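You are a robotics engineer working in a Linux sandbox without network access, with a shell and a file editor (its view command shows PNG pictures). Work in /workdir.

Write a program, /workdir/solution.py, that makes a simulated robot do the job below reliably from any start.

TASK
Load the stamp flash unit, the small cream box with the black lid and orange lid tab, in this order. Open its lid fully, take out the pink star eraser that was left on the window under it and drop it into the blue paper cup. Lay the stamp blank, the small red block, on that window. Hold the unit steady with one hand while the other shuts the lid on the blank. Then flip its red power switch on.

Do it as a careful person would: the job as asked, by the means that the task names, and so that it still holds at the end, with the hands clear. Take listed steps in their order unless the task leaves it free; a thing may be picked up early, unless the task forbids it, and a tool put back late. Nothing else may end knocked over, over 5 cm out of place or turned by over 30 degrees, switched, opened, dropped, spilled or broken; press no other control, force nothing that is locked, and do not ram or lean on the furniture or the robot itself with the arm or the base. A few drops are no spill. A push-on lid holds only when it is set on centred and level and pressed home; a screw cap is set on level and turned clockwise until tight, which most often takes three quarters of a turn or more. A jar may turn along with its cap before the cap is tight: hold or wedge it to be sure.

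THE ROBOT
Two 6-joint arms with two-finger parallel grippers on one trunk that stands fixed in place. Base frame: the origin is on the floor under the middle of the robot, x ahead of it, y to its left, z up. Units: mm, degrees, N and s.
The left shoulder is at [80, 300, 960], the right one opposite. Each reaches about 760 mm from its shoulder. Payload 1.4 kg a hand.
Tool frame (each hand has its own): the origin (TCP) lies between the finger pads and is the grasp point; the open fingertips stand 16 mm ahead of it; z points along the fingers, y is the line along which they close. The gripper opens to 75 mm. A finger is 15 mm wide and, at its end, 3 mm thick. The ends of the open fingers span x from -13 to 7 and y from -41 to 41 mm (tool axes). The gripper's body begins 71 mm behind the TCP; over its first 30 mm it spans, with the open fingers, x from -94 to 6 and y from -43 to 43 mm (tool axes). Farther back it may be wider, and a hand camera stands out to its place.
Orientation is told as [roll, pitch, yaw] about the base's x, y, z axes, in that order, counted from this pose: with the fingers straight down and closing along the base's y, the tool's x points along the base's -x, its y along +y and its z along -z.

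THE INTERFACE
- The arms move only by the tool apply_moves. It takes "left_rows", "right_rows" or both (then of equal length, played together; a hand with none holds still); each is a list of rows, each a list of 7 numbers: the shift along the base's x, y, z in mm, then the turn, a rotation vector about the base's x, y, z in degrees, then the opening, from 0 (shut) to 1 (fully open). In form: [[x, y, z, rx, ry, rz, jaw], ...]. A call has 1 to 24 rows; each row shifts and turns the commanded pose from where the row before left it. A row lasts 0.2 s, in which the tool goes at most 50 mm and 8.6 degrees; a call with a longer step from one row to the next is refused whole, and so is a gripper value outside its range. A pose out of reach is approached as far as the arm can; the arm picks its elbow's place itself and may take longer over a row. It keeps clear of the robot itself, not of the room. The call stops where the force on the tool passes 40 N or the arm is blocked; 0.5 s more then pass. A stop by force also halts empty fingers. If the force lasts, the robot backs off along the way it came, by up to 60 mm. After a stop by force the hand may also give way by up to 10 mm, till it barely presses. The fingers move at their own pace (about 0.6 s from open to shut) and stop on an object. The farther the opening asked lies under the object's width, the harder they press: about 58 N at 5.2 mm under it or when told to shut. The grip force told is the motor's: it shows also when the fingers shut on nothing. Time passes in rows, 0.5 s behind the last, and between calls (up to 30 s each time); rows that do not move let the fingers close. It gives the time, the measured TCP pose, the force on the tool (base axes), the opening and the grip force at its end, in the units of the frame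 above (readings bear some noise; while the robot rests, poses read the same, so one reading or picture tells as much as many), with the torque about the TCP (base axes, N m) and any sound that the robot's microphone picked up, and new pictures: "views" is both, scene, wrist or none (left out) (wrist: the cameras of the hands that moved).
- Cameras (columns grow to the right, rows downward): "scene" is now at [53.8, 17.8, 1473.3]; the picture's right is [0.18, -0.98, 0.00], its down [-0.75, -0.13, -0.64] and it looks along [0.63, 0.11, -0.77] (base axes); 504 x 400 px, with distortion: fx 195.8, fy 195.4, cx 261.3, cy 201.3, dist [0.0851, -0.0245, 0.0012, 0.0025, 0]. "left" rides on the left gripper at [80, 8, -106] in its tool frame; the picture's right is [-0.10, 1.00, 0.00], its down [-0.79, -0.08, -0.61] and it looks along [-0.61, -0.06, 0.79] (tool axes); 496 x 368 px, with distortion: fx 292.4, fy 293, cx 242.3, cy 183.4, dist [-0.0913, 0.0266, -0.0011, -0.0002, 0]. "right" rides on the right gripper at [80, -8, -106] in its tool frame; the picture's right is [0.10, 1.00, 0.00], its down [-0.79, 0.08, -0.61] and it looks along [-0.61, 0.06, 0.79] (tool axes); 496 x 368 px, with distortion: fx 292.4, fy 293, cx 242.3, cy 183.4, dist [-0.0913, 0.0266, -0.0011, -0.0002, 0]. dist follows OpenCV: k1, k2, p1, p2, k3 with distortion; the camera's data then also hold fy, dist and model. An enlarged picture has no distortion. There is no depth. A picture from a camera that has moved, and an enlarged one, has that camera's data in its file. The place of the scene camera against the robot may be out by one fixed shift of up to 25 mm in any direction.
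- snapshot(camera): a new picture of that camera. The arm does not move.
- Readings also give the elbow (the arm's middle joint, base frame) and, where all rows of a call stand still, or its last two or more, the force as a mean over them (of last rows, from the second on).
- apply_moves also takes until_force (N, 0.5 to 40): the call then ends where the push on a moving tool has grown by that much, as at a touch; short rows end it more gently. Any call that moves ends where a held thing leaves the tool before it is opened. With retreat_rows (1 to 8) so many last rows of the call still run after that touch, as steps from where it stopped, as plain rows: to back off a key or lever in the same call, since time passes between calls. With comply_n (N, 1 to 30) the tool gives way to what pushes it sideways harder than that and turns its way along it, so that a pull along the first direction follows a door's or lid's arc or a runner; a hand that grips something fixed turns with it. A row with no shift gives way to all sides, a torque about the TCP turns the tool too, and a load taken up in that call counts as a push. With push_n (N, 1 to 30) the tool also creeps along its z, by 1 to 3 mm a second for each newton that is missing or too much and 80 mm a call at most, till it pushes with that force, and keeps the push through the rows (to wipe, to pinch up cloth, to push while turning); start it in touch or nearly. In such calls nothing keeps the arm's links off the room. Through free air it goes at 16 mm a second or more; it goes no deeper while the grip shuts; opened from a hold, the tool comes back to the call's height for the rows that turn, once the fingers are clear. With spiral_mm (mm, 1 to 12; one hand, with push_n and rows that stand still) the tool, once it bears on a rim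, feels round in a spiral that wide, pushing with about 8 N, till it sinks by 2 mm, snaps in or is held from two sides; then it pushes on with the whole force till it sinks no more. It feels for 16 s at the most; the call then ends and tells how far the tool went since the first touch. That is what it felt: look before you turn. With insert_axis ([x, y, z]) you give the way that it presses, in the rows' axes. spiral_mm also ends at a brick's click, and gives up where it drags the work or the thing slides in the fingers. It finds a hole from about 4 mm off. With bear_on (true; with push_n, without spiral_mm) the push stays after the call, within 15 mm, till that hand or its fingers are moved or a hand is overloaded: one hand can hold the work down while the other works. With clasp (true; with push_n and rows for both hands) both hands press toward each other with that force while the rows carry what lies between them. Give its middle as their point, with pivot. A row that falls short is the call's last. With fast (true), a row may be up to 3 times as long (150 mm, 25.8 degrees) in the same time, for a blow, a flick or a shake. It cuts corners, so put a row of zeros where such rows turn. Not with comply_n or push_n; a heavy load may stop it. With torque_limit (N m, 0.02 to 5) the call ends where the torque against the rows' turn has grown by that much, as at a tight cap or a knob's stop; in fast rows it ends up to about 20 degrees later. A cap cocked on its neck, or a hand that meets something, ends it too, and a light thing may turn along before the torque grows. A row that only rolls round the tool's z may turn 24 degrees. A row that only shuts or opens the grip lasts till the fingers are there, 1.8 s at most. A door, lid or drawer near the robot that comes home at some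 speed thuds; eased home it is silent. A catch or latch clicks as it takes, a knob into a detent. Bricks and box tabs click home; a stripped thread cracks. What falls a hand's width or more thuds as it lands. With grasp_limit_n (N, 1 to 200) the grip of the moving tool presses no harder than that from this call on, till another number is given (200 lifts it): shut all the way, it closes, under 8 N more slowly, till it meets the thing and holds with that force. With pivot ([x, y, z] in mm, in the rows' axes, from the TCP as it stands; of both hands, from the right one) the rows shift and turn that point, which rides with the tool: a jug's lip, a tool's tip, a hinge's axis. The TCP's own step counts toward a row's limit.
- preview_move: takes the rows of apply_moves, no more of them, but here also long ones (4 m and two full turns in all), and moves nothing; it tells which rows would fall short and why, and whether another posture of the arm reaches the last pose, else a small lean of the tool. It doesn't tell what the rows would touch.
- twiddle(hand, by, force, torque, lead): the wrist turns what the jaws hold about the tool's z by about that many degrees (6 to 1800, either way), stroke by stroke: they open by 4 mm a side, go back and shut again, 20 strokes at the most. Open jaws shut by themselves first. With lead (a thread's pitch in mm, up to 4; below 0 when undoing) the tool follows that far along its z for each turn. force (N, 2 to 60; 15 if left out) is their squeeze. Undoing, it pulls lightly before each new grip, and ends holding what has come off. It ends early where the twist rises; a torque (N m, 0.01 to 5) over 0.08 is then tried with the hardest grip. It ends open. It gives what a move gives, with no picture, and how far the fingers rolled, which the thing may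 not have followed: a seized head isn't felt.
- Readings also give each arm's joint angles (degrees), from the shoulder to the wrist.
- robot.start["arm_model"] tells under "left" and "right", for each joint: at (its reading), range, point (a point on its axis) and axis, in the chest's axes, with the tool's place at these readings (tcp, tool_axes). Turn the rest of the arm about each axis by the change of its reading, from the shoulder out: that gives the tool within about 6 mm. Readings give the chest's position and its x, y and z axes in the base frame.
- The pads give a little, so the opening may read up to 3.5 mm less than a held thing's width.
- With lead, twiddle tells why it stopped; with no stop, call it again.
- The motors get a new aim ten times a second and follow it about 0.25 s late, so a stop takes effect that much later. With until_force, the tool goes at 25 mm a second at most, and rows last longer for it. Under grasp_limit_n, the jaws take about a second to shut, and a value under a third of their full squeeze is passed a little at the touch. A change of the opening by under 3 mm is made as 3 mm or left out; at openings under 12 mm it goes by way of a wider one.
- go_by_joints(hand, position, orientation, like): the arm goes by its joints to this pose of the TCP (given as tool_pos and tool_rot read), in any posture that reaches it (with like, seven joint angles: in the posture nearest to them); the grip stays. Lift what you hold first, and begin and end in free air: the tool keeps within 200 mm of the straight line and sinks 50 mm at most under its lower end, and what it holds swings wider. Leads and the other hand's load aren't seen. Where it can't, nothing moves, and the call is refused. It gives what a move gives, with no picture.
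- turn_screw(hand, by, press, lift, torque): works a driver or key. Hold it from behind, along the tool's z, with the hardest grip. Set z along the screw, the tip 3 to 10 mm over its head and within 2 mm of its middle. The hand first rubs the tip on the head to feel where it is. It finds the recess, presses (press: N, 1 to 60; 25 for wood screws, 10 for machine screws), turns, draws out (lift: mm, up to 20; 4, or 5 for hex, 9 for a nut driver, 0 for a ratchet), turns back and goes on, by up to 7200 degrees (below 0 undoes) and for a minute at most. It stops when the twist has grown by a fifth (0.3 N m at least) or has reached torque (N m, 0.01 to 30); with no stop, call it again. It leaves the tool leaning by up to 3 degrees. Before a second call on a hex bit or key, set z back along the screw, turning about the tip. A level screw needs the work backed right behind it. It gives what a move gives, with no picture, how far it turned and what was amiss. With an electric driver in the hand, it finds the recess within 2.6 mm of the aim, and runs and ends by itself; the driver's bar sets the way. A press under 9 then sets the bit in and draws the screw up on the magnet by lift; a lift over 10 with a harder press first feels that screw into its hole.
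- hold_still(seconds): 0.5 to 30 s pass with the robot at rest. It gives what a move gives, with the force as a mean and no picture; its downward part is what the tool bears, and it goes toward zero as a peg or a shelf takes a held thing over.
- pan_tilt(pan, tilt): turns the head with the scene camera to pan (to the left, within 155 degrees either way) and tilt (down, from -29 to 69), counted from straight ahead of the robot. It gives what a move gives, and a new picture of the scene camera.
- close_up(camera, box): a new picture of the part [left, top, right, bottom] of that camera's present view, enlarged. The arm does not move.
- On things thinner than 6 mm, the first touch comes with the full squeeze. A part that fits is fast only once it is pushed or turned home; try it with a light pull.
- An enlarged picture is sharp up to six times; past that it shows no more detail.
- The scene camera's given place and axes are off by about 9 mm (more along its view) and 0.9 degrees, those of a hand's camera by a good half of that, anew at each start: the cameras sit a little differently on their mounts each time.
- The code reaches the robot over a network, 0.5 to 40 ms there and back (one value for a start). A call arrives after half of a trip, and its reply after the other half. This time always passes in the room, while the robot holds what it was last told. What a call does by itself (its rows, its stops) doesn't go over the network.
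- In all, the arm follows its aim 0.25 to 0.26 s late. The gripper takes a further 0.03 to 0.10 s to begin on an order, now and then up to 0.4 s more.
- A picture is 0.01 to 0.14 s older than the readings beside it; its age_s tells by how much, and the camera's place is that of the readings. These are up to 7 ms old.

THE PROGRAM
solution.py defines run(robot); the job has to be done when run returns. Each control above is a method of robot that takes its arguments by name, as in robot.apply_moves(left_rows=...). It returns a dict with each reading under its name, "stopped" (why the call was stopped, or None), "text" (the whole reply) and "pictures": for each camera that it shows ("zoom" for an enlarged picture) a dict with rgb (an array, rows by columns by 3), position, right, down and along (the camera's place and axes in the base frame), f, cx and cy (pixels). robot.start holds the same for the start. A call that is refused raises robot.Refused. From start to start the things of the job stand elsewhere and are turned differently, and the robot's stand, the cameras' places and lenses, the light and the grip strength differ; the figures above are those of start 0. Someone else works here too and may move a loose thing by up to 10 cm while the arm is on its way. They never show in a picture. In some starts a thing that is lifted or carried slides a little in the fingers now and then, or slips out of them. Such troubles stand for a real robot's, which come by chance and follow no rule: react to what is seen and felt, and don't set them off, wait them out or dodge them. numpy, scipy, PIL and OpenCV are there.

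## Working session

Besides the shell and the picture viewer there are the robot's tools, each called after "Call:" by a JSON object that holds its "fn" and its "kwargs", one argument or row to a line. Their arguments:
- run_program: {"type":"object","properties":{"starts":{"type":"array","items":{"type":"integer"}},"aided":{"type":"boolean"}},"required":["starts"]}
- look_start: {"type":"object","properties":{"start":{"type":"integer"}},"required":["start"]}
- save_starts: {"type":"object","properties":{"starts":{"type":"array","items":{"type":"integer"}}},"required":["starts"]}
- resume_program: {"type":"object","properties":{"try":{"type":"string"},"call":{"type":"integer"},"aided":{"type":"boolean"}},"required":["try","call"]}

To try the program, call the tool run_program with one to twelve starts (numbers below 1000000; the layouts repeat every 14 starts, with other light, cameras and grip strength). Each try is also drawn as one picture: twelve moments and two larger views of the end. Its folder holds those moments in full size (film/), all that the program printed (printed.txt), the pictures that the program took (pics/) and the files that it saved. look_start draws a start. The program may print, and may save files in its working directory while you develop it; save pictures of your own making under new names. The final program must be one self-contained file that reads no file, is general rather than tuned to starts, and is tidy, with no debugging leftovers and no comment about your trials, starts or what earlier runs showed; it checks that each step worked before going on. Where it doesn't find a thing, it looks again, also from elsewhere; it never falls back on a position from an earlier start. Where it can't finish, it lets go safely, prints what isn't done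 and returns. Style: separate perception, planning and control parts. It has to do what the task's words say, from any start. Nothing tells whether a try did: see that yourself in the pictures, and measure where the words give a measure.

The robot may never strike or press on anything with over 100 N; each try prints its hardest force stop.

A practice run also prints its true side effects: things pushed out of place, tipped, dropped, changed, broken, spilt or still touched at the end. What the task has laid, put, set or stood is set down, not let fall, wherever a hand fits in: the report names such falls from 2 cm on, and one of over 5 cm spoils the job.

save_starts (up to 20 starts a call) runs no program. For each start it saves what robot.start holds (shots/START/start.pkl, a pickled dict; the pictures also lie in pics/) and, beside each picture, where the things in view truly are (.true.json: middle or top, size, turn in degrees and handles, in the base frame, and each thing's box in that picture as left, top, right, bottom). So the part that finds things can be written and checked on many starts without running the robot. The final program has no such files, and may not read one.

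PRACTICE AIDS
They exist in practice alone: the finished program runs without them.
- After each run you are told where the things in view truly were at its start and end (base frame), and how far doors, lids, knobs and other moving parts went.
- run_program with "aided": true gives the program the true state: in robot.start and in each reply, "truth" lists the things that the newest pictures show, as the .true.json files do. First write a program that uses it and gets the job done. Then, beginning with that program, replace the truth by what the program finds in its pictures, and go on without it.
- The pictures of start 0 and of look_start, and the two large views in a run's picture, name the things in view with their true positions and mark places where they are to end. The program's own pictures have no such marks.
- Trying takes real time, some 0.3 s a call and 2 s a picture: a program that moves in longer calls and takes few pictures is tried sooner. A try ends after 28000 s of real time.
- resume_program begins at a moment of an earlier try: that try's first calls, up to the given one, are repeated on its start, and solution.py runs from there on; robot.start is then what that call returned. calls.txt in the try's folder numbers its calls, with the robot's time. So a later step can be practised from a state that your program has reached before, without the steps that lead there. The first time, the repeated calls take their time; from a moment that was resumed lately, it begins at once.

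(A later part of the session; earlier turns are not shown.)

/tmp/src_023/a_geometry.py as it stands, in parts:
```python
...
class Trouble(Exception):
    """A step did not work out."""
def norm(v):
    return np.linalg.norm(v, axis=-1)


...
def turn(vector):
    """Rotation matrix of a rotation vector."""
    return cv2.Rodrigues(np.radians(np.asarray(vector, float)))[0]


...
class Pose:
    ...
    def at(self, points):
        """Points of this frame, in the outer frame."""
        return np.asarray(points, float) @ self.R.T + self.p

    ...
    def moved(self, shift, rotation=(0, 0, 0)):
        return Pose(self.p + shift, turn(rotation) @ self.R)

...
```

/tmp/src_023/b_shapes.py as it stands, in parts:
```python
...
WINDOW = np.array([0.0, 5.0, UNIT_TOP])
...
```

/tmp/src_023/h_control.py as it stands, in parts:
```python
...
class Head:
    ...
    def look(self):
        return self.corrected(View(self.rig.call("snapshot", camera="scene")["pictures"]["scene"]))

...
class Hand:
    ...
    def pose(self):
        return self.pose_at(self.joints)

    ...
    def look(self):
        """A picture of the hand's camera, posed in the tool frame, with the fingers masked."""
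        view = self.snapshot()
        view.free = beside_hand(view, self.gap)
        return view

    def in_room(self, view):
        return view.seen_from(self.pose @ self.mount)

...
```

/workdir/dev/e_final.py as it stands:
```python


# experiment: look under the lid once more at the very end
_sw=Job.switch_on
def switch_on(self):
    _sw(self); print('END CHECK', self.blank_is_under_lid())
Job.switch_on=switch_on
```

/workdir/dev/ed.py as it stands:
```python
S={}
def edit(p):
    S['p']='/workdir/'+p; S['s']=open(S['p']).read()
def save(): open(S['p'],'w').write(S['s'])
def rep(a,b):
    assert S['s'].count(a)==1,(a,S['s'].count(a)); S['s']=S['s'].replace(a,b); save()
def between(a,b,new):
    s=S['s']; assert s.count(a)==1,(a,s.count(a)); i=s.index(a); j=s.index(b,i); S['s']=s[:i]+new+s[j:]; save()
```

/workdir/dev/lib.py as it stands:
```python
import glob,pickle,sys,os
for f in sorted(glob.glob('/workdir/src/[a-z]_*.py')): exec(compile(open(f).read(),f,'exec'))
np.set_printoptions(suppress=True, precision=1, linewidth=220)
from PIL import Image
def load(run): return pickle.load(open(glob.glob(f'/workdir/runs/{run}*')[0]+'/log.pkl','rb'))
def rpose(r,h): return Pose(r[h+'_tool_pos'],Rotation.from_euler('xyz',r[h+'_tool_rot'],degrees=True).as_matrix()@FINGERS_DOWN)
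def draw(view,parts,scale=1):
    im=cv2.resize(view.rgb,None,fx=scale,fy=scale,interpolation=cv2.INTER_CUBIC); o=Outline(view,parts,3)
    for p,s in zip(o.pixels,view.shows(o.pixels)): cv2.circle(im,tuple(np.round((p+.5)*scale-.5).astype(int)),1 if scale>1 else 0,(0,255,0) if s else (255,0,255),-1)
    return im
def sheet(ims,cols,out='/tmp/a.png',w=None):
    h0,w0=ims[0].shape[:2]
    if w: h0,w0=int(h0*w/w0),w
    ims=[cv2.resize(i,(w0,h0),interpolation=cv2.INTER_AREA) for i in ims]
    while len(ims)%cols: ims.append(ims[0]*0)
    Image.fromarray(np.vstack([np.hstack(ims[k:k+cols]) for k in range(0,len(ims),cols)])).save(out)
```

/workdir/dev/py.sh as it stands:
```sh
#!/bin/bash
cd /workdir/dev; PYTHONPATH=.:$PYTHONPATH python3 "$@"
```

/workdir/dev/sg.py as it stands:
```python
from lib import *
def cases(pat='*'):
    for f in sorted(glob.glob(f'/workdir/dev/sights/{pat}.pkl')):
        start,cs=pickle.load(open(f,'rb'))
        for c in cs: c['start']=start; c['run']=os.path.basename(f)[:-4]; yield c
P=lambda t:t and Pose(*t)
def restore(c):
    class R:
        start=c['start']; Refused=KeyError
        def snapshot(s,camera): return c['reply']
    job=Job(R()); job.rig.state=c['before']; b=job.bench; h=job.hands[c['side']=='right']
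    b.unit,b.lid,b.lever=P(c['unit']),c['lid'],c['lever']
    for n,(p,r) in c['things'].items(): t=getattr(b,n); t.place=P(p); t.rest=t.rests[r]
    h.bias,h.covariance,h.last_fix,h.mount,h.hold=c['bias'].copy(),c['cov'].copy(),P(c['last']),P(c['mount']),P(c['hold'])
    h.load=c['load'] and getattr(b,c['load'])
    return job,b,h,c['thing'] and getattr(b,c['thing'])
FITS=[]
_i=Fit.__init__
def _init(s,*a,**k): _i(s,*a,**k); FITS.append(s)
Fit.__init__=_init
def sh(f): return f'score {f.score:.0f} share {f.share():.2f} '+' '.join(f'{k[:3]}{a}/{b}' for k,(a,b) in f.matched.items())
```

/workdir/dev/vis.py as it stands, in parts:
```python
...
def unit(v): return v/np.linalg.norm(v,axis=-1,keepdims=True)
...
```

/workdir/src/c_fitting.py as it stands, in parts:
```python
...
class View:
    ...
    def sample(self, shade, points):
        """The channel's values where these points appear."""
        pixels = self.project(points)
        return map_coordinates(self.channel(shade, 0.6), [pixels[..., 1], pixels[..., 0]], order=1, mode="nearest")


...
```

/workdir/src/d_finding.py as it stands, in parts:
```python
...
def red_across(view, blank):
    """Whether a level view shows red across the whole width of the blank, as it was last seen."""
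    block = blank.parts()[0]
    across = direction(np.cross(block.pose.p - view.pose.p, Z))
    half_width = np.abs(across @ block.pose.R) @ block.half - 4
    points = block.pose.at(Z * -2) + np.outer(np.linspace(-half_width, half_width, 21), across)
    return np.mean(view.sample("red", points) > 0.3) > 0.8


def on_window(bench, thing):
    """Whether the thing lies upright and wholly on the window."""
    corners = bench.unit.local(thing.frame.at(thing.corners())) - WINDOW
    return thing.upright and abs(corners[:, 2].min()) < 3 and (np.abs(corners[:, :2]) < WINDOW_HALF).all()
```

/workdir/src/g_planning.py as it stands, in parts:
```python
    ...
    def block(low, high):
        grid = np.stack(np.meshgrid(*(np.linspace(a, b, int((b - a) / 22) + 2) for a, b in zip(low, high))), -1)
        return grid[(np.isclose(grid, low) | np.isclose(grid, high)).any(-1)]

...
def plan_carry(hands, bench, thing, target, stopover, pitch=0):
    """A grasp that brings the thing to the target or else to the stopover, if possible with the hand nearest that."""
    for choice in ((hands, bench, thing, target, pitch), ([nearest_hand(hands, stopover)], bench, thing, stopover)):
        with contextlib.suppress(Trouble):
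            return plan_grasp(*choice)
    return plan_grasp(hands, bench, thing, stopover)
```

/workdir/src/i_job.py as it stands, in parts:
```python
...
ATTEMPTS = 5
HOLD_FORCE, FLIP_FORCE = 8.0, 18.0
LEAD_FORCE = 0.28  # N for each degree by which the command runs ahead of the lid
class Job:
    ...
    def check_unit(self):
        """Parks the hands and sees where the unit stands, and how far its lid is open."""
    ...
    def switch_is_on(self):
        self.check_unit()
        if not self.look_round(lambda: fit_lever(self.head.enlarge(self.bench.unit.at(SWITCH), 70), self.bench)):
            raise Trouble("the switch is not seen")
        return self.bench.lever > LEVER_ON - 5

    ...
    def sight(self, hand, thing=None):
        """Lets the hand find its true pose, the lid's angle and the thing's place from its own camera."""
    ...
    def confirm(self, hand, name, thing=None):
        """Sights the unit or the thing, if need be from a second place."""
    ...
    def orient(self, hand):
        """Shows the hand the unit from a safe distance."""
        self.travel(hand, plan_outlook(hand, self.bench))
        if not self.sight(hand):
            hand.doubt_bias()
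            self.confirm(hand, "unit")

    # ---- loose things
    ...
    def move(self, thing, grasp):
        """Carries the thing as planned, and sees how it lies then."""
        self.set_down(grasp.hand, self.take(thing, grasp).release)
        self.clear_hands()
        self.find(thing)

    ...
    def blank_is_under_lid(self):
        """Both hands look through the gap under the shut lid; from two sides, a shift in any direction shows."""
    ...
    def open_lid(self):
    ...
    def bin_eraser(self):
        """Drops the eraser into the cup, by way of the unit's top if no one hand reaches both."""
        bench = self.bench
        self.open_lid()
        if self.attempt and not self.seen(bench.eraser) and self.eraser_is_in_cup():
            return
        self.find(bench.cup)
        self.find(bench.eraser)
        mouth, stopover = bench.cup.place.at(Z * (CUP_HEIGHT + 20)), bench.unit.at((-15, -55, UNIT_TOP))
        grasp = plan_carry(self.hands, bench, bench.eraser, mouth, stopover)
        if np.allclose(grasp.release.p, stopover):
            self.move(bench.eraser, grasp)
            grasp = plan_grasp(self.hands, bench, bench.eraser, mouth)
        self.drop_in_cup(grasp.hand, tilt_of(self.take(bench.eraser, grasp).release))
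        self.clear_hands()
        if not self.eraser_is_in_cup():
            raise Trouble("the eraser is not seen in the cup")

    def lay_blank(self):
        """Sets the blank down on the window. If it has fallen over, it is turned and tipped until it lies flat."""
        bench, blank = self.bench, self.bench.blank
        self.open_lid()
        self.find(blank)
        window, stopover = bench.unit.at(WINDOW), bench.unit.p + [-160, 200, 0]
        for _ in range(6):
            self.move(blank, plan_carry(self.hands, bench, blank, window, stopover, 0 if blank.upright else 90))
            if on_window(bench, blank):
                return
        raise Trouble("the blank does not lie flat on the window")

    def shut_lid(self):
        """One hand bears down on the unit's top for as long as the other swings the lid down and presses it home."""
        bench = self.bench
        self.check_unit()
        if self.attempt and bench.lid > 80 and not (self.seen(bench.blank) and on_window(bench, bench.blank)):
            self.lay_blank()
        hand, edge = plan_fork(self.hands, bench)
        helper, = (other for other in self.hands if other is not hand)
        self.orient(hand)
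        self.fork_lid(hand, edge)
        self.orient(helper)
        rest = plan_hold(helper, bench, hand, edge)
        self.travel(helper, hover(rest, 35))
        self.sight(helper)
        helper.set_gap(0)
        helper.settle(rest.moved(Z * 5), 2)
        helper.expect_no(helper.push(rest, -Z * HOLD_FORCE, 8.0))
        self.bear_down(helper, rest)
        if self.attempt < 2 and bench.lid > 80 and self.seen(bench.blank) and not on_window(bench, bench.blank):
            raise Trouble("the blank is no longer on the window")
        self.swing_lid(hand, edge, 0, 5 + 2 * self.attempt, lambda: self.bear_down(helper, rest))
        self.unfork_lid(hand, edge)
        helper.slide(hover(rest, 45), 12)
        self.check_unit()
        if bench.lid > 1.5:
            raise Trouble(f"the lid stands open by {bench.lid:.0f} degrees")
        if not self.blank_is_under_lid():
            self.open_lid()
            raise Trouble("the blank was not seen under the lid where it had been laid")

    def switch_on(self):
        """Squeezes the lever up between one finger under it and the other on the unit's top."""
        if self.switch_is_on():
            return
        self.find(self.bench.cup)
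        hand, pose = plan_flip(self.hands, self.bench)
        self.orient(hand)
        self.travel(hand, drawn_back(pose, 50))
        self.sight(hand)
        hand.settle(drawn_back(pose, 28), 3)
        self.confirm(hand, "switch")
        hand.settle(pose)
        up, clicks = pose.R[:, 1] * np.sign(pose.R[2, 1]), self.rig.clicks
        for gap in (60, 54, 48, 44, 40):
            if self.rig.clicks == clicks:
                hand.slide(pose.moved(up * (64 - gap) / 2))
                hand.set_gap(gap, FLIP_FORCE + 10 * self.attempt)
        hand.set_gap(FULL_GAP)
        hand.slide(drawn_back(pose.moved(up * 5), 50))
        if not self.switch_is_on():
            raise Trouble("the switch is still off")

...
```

```bash
cd /workdir; grep -h "under" runs/024*/notes.txt | grep -v PRINT | sed 's/  */ /g'; grep -n "== switch_on" runs/024_start101/notes.txt; awk '/== switch_on 0/{f=1} f' runs/024_start101/notes.txt | sed 's/  */ /g; s/\[ /[/g' | grep -v "travel" | cut -c1-175 | head -60; cd dev; cat > /tmp/v.py <<'EOF'
from lib import *
ims=[]
for r in sorted(glob.glob('/workdir/runs/024*')):
    for f in sorted(glob.glob(r+'/d*under.png'))[:2]: ims.append(cv2.imread(f)[...,::-1])
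sheet(ims[0::2]+ims[1::2],3)
EOF
./py.sh /tmp/v.py
```

```text
[182] under True [-251.6 -102.5 105.5] [ 0 4 4 5 4 4 4 4 4 5 5 4 -1]
[187] under True [ -79.1 -254. 105.8] [1 2 4 4 4 4 4 5 4 4 4 2 0]
[253] under True [-245.8 -103.7 103.7] [ 0 4 4 4 4 4 4 4 4 4 4 3 -1]
[258] under True [ -77.5 -254.1 105.5] [0 2 4 4 4 4 4 5 4 4 4 4 0]
[168] under True [-250.9 -107.6 105.4] [ 0 4 4 4 4 4 4 4 4 5 5 4 -1]
[173] under True [ -78.9 -256.9 106.4] [ 1 2 4 4 4 4 4 4 4 4 4 2 -1]
[208] under True [-244.7 -106.9 104.6] [ 0 4 5 5 5 5 5 5 5 5 5 4 -1]
[213] under True [ -83.2 -252. 105.6] [ 0 2 4 4 4 4 4 4 4 4 4 2 -1]
[165] under True [-267.8 -55.7 104.1] [-1 0 4 4 4 4 5 5 5 5 5 3 0]
[170] under True [-112.5 -241.9 106.7] [ 0 3 4 4 5 4 4 4 4 4 4 0 -1]
[207] under True [-262.7 -54.8 105.6] [ 0 4 4 4 4 4 4 4 5 5 3 0 -1]
[212] under True [-116.4 -240.6 105.1] [ 0 3 4 4 4 4 4 4 4 4 4 0 -1]
190:[189] == switch_on 0 t 330.40
212:[223] == switch_on 1 t 373.90
[189] == switch_on 0 t 330.40
[190] fit_unit True [708.5 35.2 880.9] -45.61 lid 0.27 -24.00 share 0.93 bod100/102 but18/18 dis28/28 lev9/10 lid71/85 pla21/22 tab26/32 win27/27
[191] lever True -23.94 [np.float64(0.79), np.float64(0.79), np.float64(0.04)]
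[193] thing cup True [590.6 -158.7 880.9] u [56.1 -219.9 0. ] 6 0
[195] fix right OK [-48. -157.6 175.9] d [-0.3 0.3 0.8] [0.3 0. -0.2] x [-0.3 0. 0. 0. ] share 0.84 bod78/89 but22/23 dis18/18 lid94/106 pla12/12 tab22/38 win39/53
[197] fix right OK [-69. -149.8 71.7] d [1.4 0.2 -0.7] [-0.6 0.3 0.1] x [0.3 0. 0. 0. ] share 0.75 bod53/79 dis17/19 lev11/12 lid18/18 pla26/26 tab1/8 win21/34
[198] settle right [-69. -128.3 66.6] err [1.3 0.7 1.5] [0.3 -0.4 -0. ] n 1
[199] fix right OK [-67. -128. 68.5] d [0.7 -0.5 0.3] [-0.1 0.1 -0. ] x [0. 0. 0. 0.] share 0.73 bod51/80 dis13/21 lev12/12 lid18/19 pla27/27 tab3/10 win26/36
[201] settle right [-69. -102.3 56.1] err [-0.4 0.1 -0.3] [-0.1 -0. 0.2] n 2
[204] gap right 60.00 63.40 13.70
[207] gap right 54.00 63.20 11.70
[210] gap right 48.00 62.40 16.00
[213] gap right 44.00 62.10 14.30
[216] gap right 40.00 62.10 13.10
[217] gap right 75.00 74.90 0.20
[221] gap right 75.00 74.90 0.10
[222] fit_unit True [708.5 35.2 880.9] -45.61 lid 0.25 -23.94 share 0.92 bod100/102 but18/18 dis28/28 lev9/10 lid69/85 pla21/22 tab26/32 win27/27
[223] lever True -24.08 [np.float64(0.83), np.float64(0.79), np.float64(0.04)]
[223] PRINT switch_on: the switch is still off
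[223] == switch_on 1 t 373.90
[224] fit_unit True [708.5 35.2 880.9] -45.61 lid 0.25 -24.08 share 0.92 bod100/102 but18/18 dis28/28 lev9/10 lid71/85 pla21/22 tab26/32 win26/27
[225] lever True -24.07 [np.float64(0.83), np.float64(0.83), np.float64(0.04)]
[227] thing cup True [590.6 -158.7 880.9] u [56.1 -220. 0. ] 4 0
[229] fix right OK [-50.6 -154.2 173.7] d [-2.2 2.7 -0.1] [0.6 -0.4 -0.1] x [-0.3 0. 0. 0. ] share 0.85 bod80/88 but23/23 dis18/18 lid91/105 pla11/11 tab22/38 win39/53
[231] fix right OK [-67.6 -149.9 74.1] d [2. -0.5 -0.4] [-0.6 0.2 0. ] x [0.3 0. 0. 0. ] share 0.76 bod54/80 dis17/19 lev11/12 lid17/19 pla26/27 tab2/8 win24/35
[232] settle right [-69. -128.3 66.6] err [-0.8 -0.8 -0.3] [-0.2 0.1 0.1] n 1
[233] fix right OK [-69.2 -129.4 66.5] d [0.5 -0.4 0.2] [-0. 0.1 0. ] x [0. 0. 0. 0.] share 0.75 bod52/80 dis12/19 lev12/12 lid18/19 pla27/27 tab3/8 win26/35
[235] settle right [-69. -102.3 56.1] err [-0.6 0.6 -1. ] [-0.3 0.1 -0. ] n 2
[237] gap right 60.00 60.30 8.60
[238] ! {'stopped': 'stopped in row 4 (right hand): the held thing left the tool; the commanded pose is now the measured one', 'stopped in row 4 (right hand)': 'the held thing
[240] gap right 54.00 54.30 3.50
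[241] ! {'stopped': 'stopped in row 5 (right hand): the held thing left the tool; the commanded pose is now the measured one', 'stopped in row 5 (right hand)': 'the held thing
[243] ! {'heard': 'click'}
[243] gap right 48.00 47.30 0.30
[244] gap right 75.00 74.90 0.10
[248] gap right 75.00 74.90 0.10
[249] fit_unit True [708.5 35.2 880.9] -45.63 lid 0.26 -24.07 share 0.90 bod99/102 but18/18 dis28/28 lev0/10 lid73/85 pla20/22 tab26/32 win27/27
[250] lever True 24.53 [np.float64(0.0), np.float64(0.5), np.float64(0.67)]
[252] fix left OK [-133.1 -62.1 122. ] d [-0. 0.1 0.2] [0. 0.2 -0.1] x [-0.4 0. 0. 0. ] share 0.60 bod44/68 but18/23 dis28/36 lev7/12 lid83/97 pla14/19 tab0/38 win23/70
[253] under True [-245.8 -103.7 103.7] [0 4 4 4 4 4 4 4 4 4 4 3 -1]
[255] gap left 75.00 74.90 0.10
[257] fix right OK [-49.1 -134.8 129.6] d [-0.6 -1.1 0.6] [0.1 0.1 0.6] x [0.1 0. 0. 0. ] share 0.64 bod54/94 but10/23 dis16/19 lev2/4 lid99/104 pla10/15 tab11/38 win36/75
[258] under True [-77.5 -254.1 105.5] [0 2 4 4 4 4 4 5 4 4 4 4 0]
[260] gap right 75.00 74.90 0.00
[260] PRINT END CHECK True
[260] PRINT Done: the eraser is in the cup, the blank lies under the shut lid, and the unit is on.
```

View /tmp/a.png

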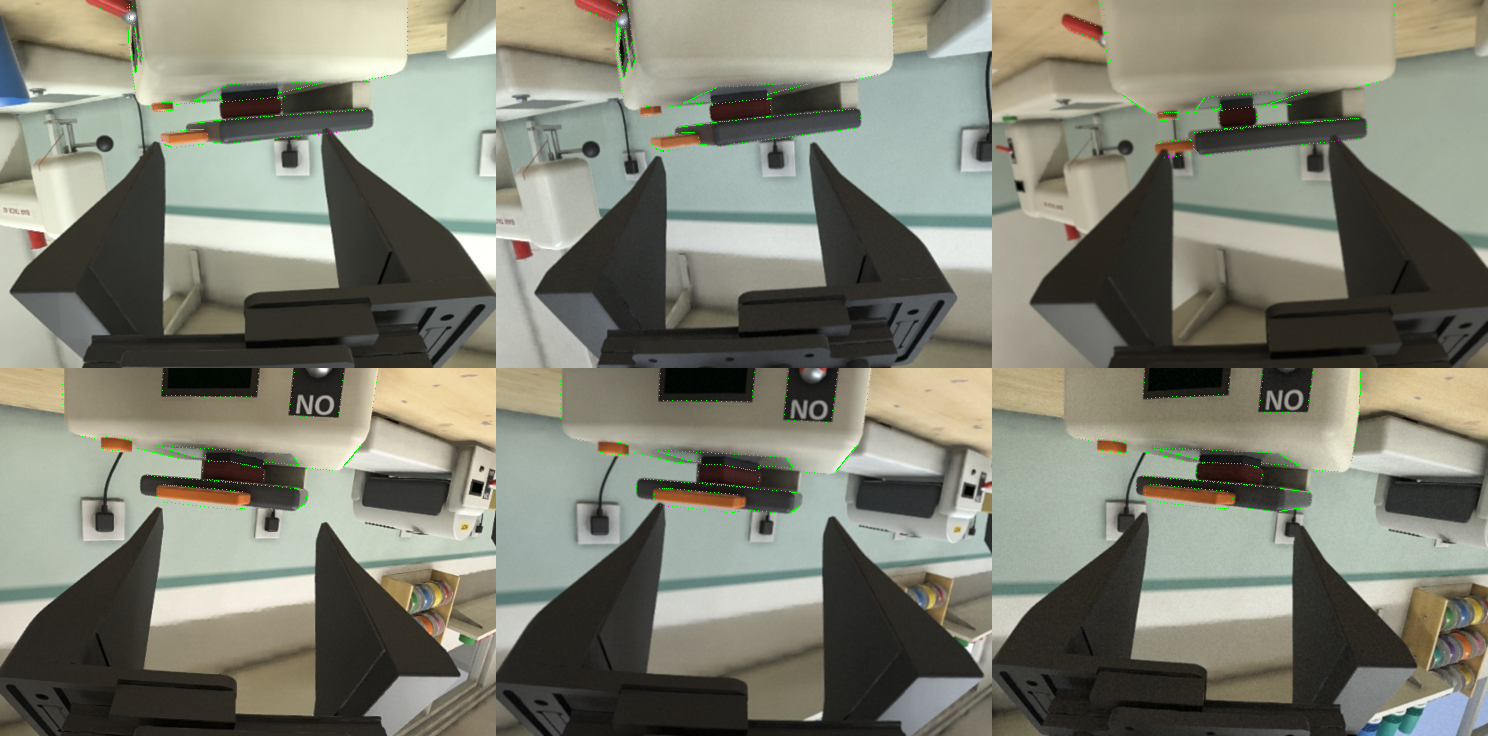

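```bash
cd /workdir/dev; cat > /tmp/v.py <<'EOF'
from lib import *
import re
for r in sorted(glob.glob('/workdir/runs/024*')):
    L=load(os.path.basename(r))
    for f in sorted(glob.glob(r+'/d*under.png'))[:2]:
        n=int(os.path.basename(f)[1:4]); im=list(L[n][2]['pictures'].values())[0]['rgb']; im=cv2.GaussianBlur(im.astype(np.float32),(0,0),1)
        red=np.log(im[...,0]+25)-np.log(im[...,1]+25); red[:70]=0; red[135:]=0; red[im[...,0]>90]=0
        m=cv2.erode((red>0.3).astype(np.uint8),np.ones((5,5)))>0; y,x=np.median(np.argwhere(m),0).astype(int)
        print(r[-3:],n,'blank',im[m].mean(0),'mean',im.mean().round(),'row',[tuple(int(a) for a in im[y,x+d]) for d in (-50,-36,36,45,60)])
import pickle
for side in ('left','right'):
    print(side,sorted(int(np.median(pickle.load(open(f,'rb'))['pictures'][side]['rgb'])) for f in glob.glob('/workdir/shots/*/start.pkl')))
# brightness of the same view (the shut lid's fork view) over all recorded runs
o=[]
for r in sorted(glob.glob('/workdir/runs/0[12][678 23]_*')):
    if not os.path.exists(r+'/log.pkl'): continue
    L=pickle.load(open(r+'/log.pkl','rb')); s=[l for l in L if l[0]=='snapshot' and l[1]['camera']=='left']
    if len(s)>2: im=s[2][2]['pictures']['left']['rgb']; o.append((int(im.mean()),np.percentile(im.reshape(-1,3),3,axis=0).astype(int).tolist(),r[-12:]))
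print(sorted(o)[:6],sorted(o)[-3:])
EOF
./py.sh /tmp/v.py
```

```text
101 182 blank [53.8 25.2 21.2] mean 135.0 row [(181, 200, 182), (186, 205, 187), (52, 53, 43), (42, 43, 35), (37, 38, 30)]
101 187 blank [51.9 24.8 20.1] mean 123.0 row [(186, 196, 179), (184, 195, 178), (36, 30, 24), (49, 44, 36), (64, 60, 48)]
102 168 blank [56.2 26.7 24.8] mean 131.0 row [(157, 175, 166), (161, 179, 171), (41, 42, 36), (36, 37, 31), (35, 36, 31)]
102 173 blank [55.5 29.2 26.4] mean 112.0 row [(157, 172, 163), (157, 171, 164), (37, 33, 29), (43, 40, 34), (61, 59, 50)]
110 165 blank [42.2 17.5 14. ] mean 113.0 row [(139, 148, 131), (143, 152, 134), (158, 167, 151), (159, 169, 152), (37, 37, 30)]
110 170 blank [47.4 22.8 18.4] mean 119.0 row [(167, 180, 164), (161, 169, 155), (34, 32, 26), (41, 40, 32), (55, 53, 44)]
left [78, 79, 84, 92, 93, 94, 101, 106, 112, 114, 115, 120, 122, 134]
right [88, 92, 93, 94, 96, 99, 102, 109, 110, 110, 118, 119, 137, 143]
[(86, [18, 18, 18], '/017_start19'), (96, [23, 21, 19], '/012_start13'), (99, [23, 23, 20], '023_start106'), (99, [27, 23, 19], '/017_start18'), (101, [25, 23, 20], '/016_start15'), (105, [31, 26, 23], '/012_start10')] [(148, [49, 46, 42], '023_start109'), (151, [46, 45, 43], '/012_start11'), (155, [47, 43, 40], '023_start105')]
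```

```bash
cd /workdir/dev; cat > /tmp/e.py <<'EOF'
from ed import *
edit('src/d_finding.py')
rep('points) > 0.3) > 0.8','points) > 0.2) > 0.8')
edit('src/i_job.py')
rep('8.0, 18.0','8.0, 25.0')
rep('FLIP_FORCE + 10 * self.attempt','FLIP_FORCE + 8 * self.attempt')
EOF
./py.sh /tmp/e.py; OMP_NUM_THREADS=1 OPENBLAS_NUM_THREADS=1 ./py.sh harvest.py 024 >/dev/null; cat > /tmp/v.py <<'EOF'
from sg import *
for s in (101,102,110):
    V=[]
    for c in cases(f'024_start{s}'):
        if c['caller']=='confirm' and c['lid']<5 and c['things']['blank'][0][0][2]>930:
            job,b,h,t=restore(c); job.sight(h); v=h.in_room(h.look())
            if abs(norm(v.pose.p-b.unit.at(WINDOW))-270)<25: V.append(v); p0=b.blank.place
    V=V[:2]
    for r in (0,4,8,12,16,20,30,50):
        o=[]
        for a in range(0,360,30):
            b.blank.place=p0.moved(turn(Z*a)@X*r); o.append('.' if all(red_across(v,b.blank) for v in V) else 'X')
        print(s,r,''.join(o),end=' | ')
    print()
EOF
./py.sh /tmp/v.py; cat > e_under.py <<'EOF'


# experiment: the first look under the lid fails
_ra=red_across; _n=[0]
def red_across(v,t):
    _n[0]+=1; return _ra(v,t) and _n[0]!=2
EOF
./build.sh "dev/e_under.py dev/e_final.py"
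```

```text
101 0 ............ | 101 4 ............ | 101 8 ............ | 101 12 ............ | 101 16 ..XXXX.XXXXX | 101 20 .XXXXX.XXXXX | 101 30 .XXXXXXXXXXX | 101 50 XXXXXXXXXXXX | 
102 0 ............ | 102 4 ............ | 102 8 ............ | 102 12 ..........X. | 102 16 ..XXXX.XXXXX | 102 20 .XXXXX.XXXXX | 102 30 XXXXXXXXXXXX | 102 50 XXXXXXXXXXXX | 
110 0 ............ | 110 4 ............ | 110 8 ..X......... | 110 12 .XXX...XXX.. | 110 16 XXXXX.XXXXX. | 110 20 XXXXXXXXXXXX | 110 30 XXXXXXXXXXXX | 110 50 XXXXXXXXXXXX | 
1816 solution.py
```

Call:
{"fn": "run_program", "kwargs": {
  "starts": [19],
  "aided": true
}}

```text
start 19: the program ran to its end; ended at 290 s after 162 calls; force stops 0; side effects: none; picture: runs/025_start19/film.png
truly, at the start (base frame, mm): flash unit lid middle [633.0, -87.0, 991.0], turned to -0.0 degrees (shut 0.0, open 100.0); treat cup middle [473.0, -353.0, 915.0], turned 45.0 degrees; stamp blank middle [479.0, 183.0, 891.0], turned 119.0 degrees; stamp flash unit middle [620.0, -100.0, 931.0], turned -45.0 degrees; stamp flash unit power switch middle [497.0, -124.0, 916.0], turned to -0.0 degrees (shut 0.0, open 48.0); sign pouch middle [470.0, 350.0, 881.0], turned -91.0 degrees; sign pouch middle [474.0, 344.0, 882.0], turned -93.0 degrees; bunting flag middle [475.0, -470.0, 880.0], its own corners [[410.0, -415.0, 880.0], [410.0, -525.0, 880.0], [540.0, -525.0, 880.0], [540.0, -415.0, 880.0]], 100% lying open; laminator power switch middle [580.0, 375.0, 934.0], turned to -0.0 degrees (shut 0.0, open 48.0); mini notebook drawer middle [581.0, 268.0, 759.0], slid to 0.0 (shut 0.0, open 315.0); heat bench ribbon spool drawer middle [581.0, -398.0, 759.0], slid to 0.0 (shut 0.0, open 315.0);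 stamp flash unit flash button middle [624.0, -195.0, 964.0], slid to -0.0 (shut 0.0, open 3.0); bar tack machine sew button middle [582.0, -540.0, 934.0], slid to -0.0 (shut 0.0, open 3.0); presser foot middle [660.0, -376.0, 995.0], slid to 30.0 (shut 0.0, open 30.0); laminator middle [710.0, 340.0, 960.0], turned -90.0 degrees; bar tack machine power switch middle [587.0, -620.0, 984.0], turned to -0.0 degrees (shut 0.0, open 48.0)
truly, at the end (base frame, mm): flash unit lid middle [633.0, -87.0, 992.0], turned to 0.2 degrees (shut 0.0, open 100.0); treat cup middle [473.0, -353.0, 915.0], turned 45.0 degrees; stamp blank middle [621.0, -96.0, 971.0], turned 148.0 degrees; flash window top [622.0, -98.0, 960.0], turned -45.0 degrees; stamp flash unit middle [620.0, -100.0, 931.0], turned -45.0 degrees; stamp flash unit power switch middle [497.0, -124.0, 916.0], turned to -0.0 degrees (shut 0.0, open 48.0); sign pouch middle [470.0, 350.0, 881.0], turned -91.0 degrees; sign pouch middle [474.0, 344.0, 882.0], turned -93.0 degrees; bunting flag middle [475.0, -470.0, 880.0], its own corners [[410.0, -415.0, 880.0], [410.0, -525.0, 880.0], [540.0, -525.0, 880.0], [540.0, -415.0, 880.0]], 100% lying open; laminator power switch middle [580.0, 375.0, 934.0], turned to -0.0 degrees (shut 0.0, open 48.0); tacker needle bar middle [650.0, -405.0, 1026.0], slid to -0.0 (shut 0.0, open 40.0); bar tack machine sew button middle [582.0, -540.0, 934.0], slid to -0.0 (shut 0.0, open 3.0); presser foot middle [660.0, -376.0, 995.0], slid to 30.0 (shut 0.0, open 30.0); bar tack machine power switch middle [587.0, -620.0, 984.0], turned to -0.0 degrees (shut 0.0, open 48.0); thread reel middle [650.0, -540.0, 1154.0], turned -90.0 degrees; stamp flash unit flash button middle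 [624.0, -195.0, 964.0], slid to -0.0 (shut 0.0, open 3.0)
truly, parts that move: flash unit lid turns from 0 (shut) to 100 (open) degrees: -0 at the start, -0 to 100 on the way, 0.2 at the end; stamp flash unit power switch turns from 0 (shut) to 48 (open) degrees: -0 at the start, -0 to -0 on the way, -0 at the end; laminator power switch turns from 0 (shut) to 48 (open) degrees: -0 at the start, -0 to -0 on the way, -0 at the end; mini notebook drawer slides from 0 (shut) to 315 (open) mm: 0 at the start, 0 to 0 on the way, 0 at the end; heat bench ribbon spool drawer slides from 0 (shut) to 315 (open) mm: 0 at the start, 0 to 0 on the way, 0 at the end; stamp flash unit flash button slides from 0 (shut) to 3 (open) mm: -0 at the start, -0 to -0 on the way, -0 at the end; bar tack machine sew button slides from 0 (shut) to 3 (open) mm: -0 at the start, -0 to -0 on the way, -0 at the end; presser foot slides from 0 (shut) to 30 (open) mm: 30 at the start, 30 to 30 on the way, 30 at the end
Giving up (can only concatenate str (not "int") to str). Not done: shut the lid; switch the unit on
```

```bash
cd /workdir/dev; sed -i 's/_n\b/_looks/g' e_under.py; cat > /tmp/e.py <<'EOF'
from ed import *
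edit('src/d_finding.py')
between('    points = block.pose.at(Z * -2)','def on_window(','''    lines = block.pose.at(np.outer((-5, -2, 1), Z))[:, None] + np.outer(np.linspace(-1, 1, 21), across * half_width)
    return np.mean(view.sample("red", lines).max(0) > 0.2) > 0.85


''')
edit('src/i_job.py')
rep('''            self.confirm(hand, "unit")
            seen = red''','''            self.sight(hand)
            seen = red''')
rep("        if not self.blank_is_under_lid():","        if self.attempt < ATTEMPTS - 1 and not self.blank_is_under_lid():")
EOF
./py.sh /tmp/e.py; ./py.sh /tmp/v.py; ./build.sh "dev/e_under.py dev/e_final.py"
```

```text
101 0 ............ | 101 4 ............ | 101 8 ............ | 101 12 ..X.XX..XXX. | 101 16 .XXXXX.XXXXX | 101 20 .XXXXXXXXXXX | 101 30 XXXXXXXXXXXX | 101 50 XXXXXXXXXXXX | 
102 0 ............ | 102 4 ............ | 102 8 ............ | 102 12 ....XX..XXXX | 102 16 ..XXXX.XXXXX | 102 20 .XXXXXXXXXXX | 102 30 XXXXXXXXXXXX | 102 50 XXXXXXXXXXXX | 
110 0 ............ | 110 4 ............ | 110 8 .XXX........ | 110 12 .XXXX..XXXX. | 110 16 XXXXXXXXXXXX | 110 20 XXXXXXXXXXXX | 110 30 XXXXXXXXXXXX | 110 50 XXXXXXXXXXXX | 
1816 solution.py
```

Call:
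{"fn": "run_program", "kwargs": {
  "starts": [19],
  "aided": true
}}

```text
start 19: the program ran to its end; ended at 544 s after 304 calls; force stops 0; side effects: none; picture: runs/026_start19/film.png
truly, at the start (base frame, mm): flash unit lid middle [633.0, -87.0, 991.0], turned to -0.0 degrees (shut 0.0, open 100.0); treat cup middle [473.0, -353.0, 915.0], turned 45.0 degrees; stamp blank middle [479.0, 183.0, 891.0], turned 119.0 degrees; stamp flash unit middle [620.0, -100.0, 931.0], turned -45.0 degrees; stamp flash unit power switch middle [497.0, -124.0, 916.0], turned to -0.0 degrees (shut 0.0, open 48.0); sign pouch middle [470.0, 350.0, 881.0], turned -91.0 degrees; sign pouch middle [474.0, 344.0, 882.0], turned -93.0 degrees; bunting flag middle [475.0, -470.0, 880.0], its own corners [[410.0, -415.0, 880.0], [410.0, -525.0, 880.0], [540.0, -525.0, 880.0], [540.0, -415.0, 880.0]], 100% lying open; laminator power switch middle [580.0, 375.0, 934.0], turned to -0.0 degrees (shut 0.0, open 48.0); mini notebook drawer middle [581.0, 268.0, 759.0], slid to 0.0 (shut 0.0, open 315.0); heat bench ribbon spool drawer middle [581.0, -398.0, 759.0], slid to 0.0 (shut 0.0, open 315.0); stamp flash unit flash button middle [624.0, -195.0, 964.0], slid to -0.0 (shut 0.0, open 3.0); bar tack machine sew button middle [582.0, -540.0, 934.0], slid to -0.0 (shut 0.0, open 3.0); presser foot middle [660.0, -376.0, 995.0], slid to 30.0 (shut 0.0, open 30.0); laminator middle [710.0, 340.0, 960.0], turned -90.0 degrees; bar tack machine power switch middle [587.0, -620.0, 984.0], turned to -0.0 degrees (shut 0.0, open 48.0)
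truly, at the end (base frame, mm): flash unit lid middle [633.0, -87.0, 992.0], turned to 0.2 degrees (shut 0.0, open 100.0); treat cup middle [473.0, -353.0, 915.0], turned 45.0 degrees; stamp blank middle [621.0, -98.0, 971.0], turned 147.0 degrees; flash window top [622.0, -98.0, 960.0], turned -45.0 degrees; stamp flash unit middle [620.0, -100.0, 931.0], turned -45.0 degrees; stamp flash unit power switch middle [497.0, -124.0, 928.0], turned to 47.6 degrees (shut 0.0, open 48.0); sign pouch middle [470.0, 350.0, 881.0], turned -91.0 degrees; sign pouch middle [474.0, 344.0, 882.0], turned -93.0 degrees; bunting flag middle [475.0, -470.0, 880.0], its own corners [[410.0, -415.0, 880.0], [410.0, -525.0, 880.0], [540.0, -525.0, 880.0], [540.0, -415.0, 880.0]], 100% lying open; laminator power switch middle [580.0, 375.0, 934.0], turned to -0.0 degrees (shut 0.0, open 48.0); tacker needle bar middle [650.0, -405.0, 1026.0], slid to -0.0 (shut 0.0, open 40.0); bar tack machine sew button middle [582.0, -540.0, 934.0], slid to -0.0 (shut 0.0, open 3.0); presser foot middle [660.0, -376.0, 995.0], slid to 30.0 (shut 0.0, open 30.0); bar tack machine power switch middle [587.0, -620.0, 984.0], turned to -0.0 degrees (shut 0.0, open 48.0); thread reel middle [650.0, -540.0, 1154.0], turned -90.0 degrees; stamp flash unit flash button middle [624.0, -195.0, 964.0], slid to -0.0 (shut 0.0, open 3.0)
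truly, parts that move: flash unit lid turns from 0 (shut) to 100 (open) degrees: -0 at the start, -0 to 100 on the way, 0.2 at the end; stamp flash unit power switch turns from 0 (shut) to 48 (open) degrees: -0 at the start, -0 to 47.6 on the way, 47.6 at the end; laminator power switch turns from 0 (shut) to 48 (open) degrees: -0 at the start, -0 to -0 on the way, -0 at the end; mini notebook drawer slides from 0 (shut) to 315 (open) mm: 0 at the start, 0 to 0 on the way, 0 at the end; heat bench ribbon spool drawer slides from 0 (shut) to 315 (open) mm: 0 at the start, 0 to 0 on the way, 0 at the end; stamp flash unit flash button slides from 0 (shut) to 3 (open) mm: -0 at the start, -0 to -0 on the way, -0 at the end; bar tack machine sew button slides from 0 (shut) to 3 (open) mm: -0 at the start, -0 to -0 on the way, -0 at the end; presser foot slides from 0 (shut) to 30 (open) mm: 30 at the start, 30 to 30 on the way, 30 at the end
shut_lid: the blank was not seen under the lid where it had been laid
END CHECK True
Done: the eraser is in the cup, the blank lies under the shut lid, and the unit is on.
```

```bash
cd /workdir/dev; cat > /tmp/e.py <<'EOF'
from ed import *
edit('src/i_job.py')
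between('        for _ in range(6):\n            self.move(blank','    def shut_lid(','''        for _ in range(6):
            if not on_window(bench, blank):
                self.move(blank, plan_carry(self.hands, bench, blank, window, stopover, 0 if blank.upright else 90))
        if not on_window(bench, blank):
            raise Trouble("the blank does not lie flat on the window")

''')
rep('''        self.check_unit()
        if self.attempt and bench.lid > 80 and not (self.seen(bench.blank) and on_window(bench, bench.blank)):
            self.lay_blank()
''','''        if self.attempt:
            self.lay_blank()
        self.check_unit()
''')
rep('''        if self.attempt < 2 and bench.lid > 80 and self.seen(bench.blank) and not on_window(bench, bench.blank):''',
'''        if self.attempt < 2 and self.seen(bench.blank) and not on_window(bench, bench.blank):''')
rep('''            self.open_lid()
            raise Trouble("the blank was not seen under''','''            raise Trouble("the blank is not seen under''')
rep("under the lid where it had been laid","under the lid where it was laid")
EOF
./py.sh /tmp/e.py; ./build.sh dev/e_final.py; sed -n '/def lay_blank/,/def switch_on/p' ../src/i_job.py
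```

```text
1809 solution.py
    def lay_blank(self):
        """Sets the blank down on the window. If it has fallen over, it is turned and tipped until it lies flat."""
        bench, blank = self.bench, self.bench.blank
        self.open_lid()
        self.find(blank)
        window, stopover = bench.unit.at(WINDOW), bench.unit.p + [-160, 200, 0]
        for _ in range(6):
            if not on_window(bench, blank):
                self.move(blank, plan_carry(self.hands, bench, blank, window, stopover, 0 if blank.upright else 90))
        if not on_window(bench, blank):
            raise Trouble("the blank does not lie flat on the window")

    def shut_lid(self):
        """One hand bears down on the unit's top for as long as the other swings the lid down and presses it home."""
        bench = self.bench
        if self.attempt:
            self.lay_blank()
        self.check_unit()
        hand, edge = plan_fork(self.hands, bench)
        helper, = (other for other in self.hands if other is not hand)
        self.orient(hand)
        self.fork_lid(hand, edge)
        self.orient(helper)
        rest = plan_hold(helper, bench, hand, edge)
        self.travel(helper, hover(rest, 35))
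        self.sight(helper)
        helper.set_gap(0)
        helper.settle(rest.moved(Z * 5), 2)
        helper.expect_no(helper.push(rest, -Z * HOLD_FORCE, 8.0))
        self.bear_down(helper, rest)
        if self.attempt < 2 and self.seen(bench.blank) and not on_window(bench, bench.blank):
            raise Trouble("the blank is no longer on the window")
        self.swing_lid(hand, edge, 0, 5 + 2 * self.attempt, lambda: self.bear_down(helper, rest))
        self.unfork_lid(hand, edge)
        helper.slide(hover(rest, 45), 12)
        self.check_unit()
        if bench.lid > 1.5:
            raise Trouble(f"the lid stands open by {bench.lid:.0f} degrees")
        if self.attempt < ATTEMPTS - 1 and not self.blank_is_under_lid():
            raise Trouble("the blank is not seen under the lid where it was laid")

    def switch_on(self):
```

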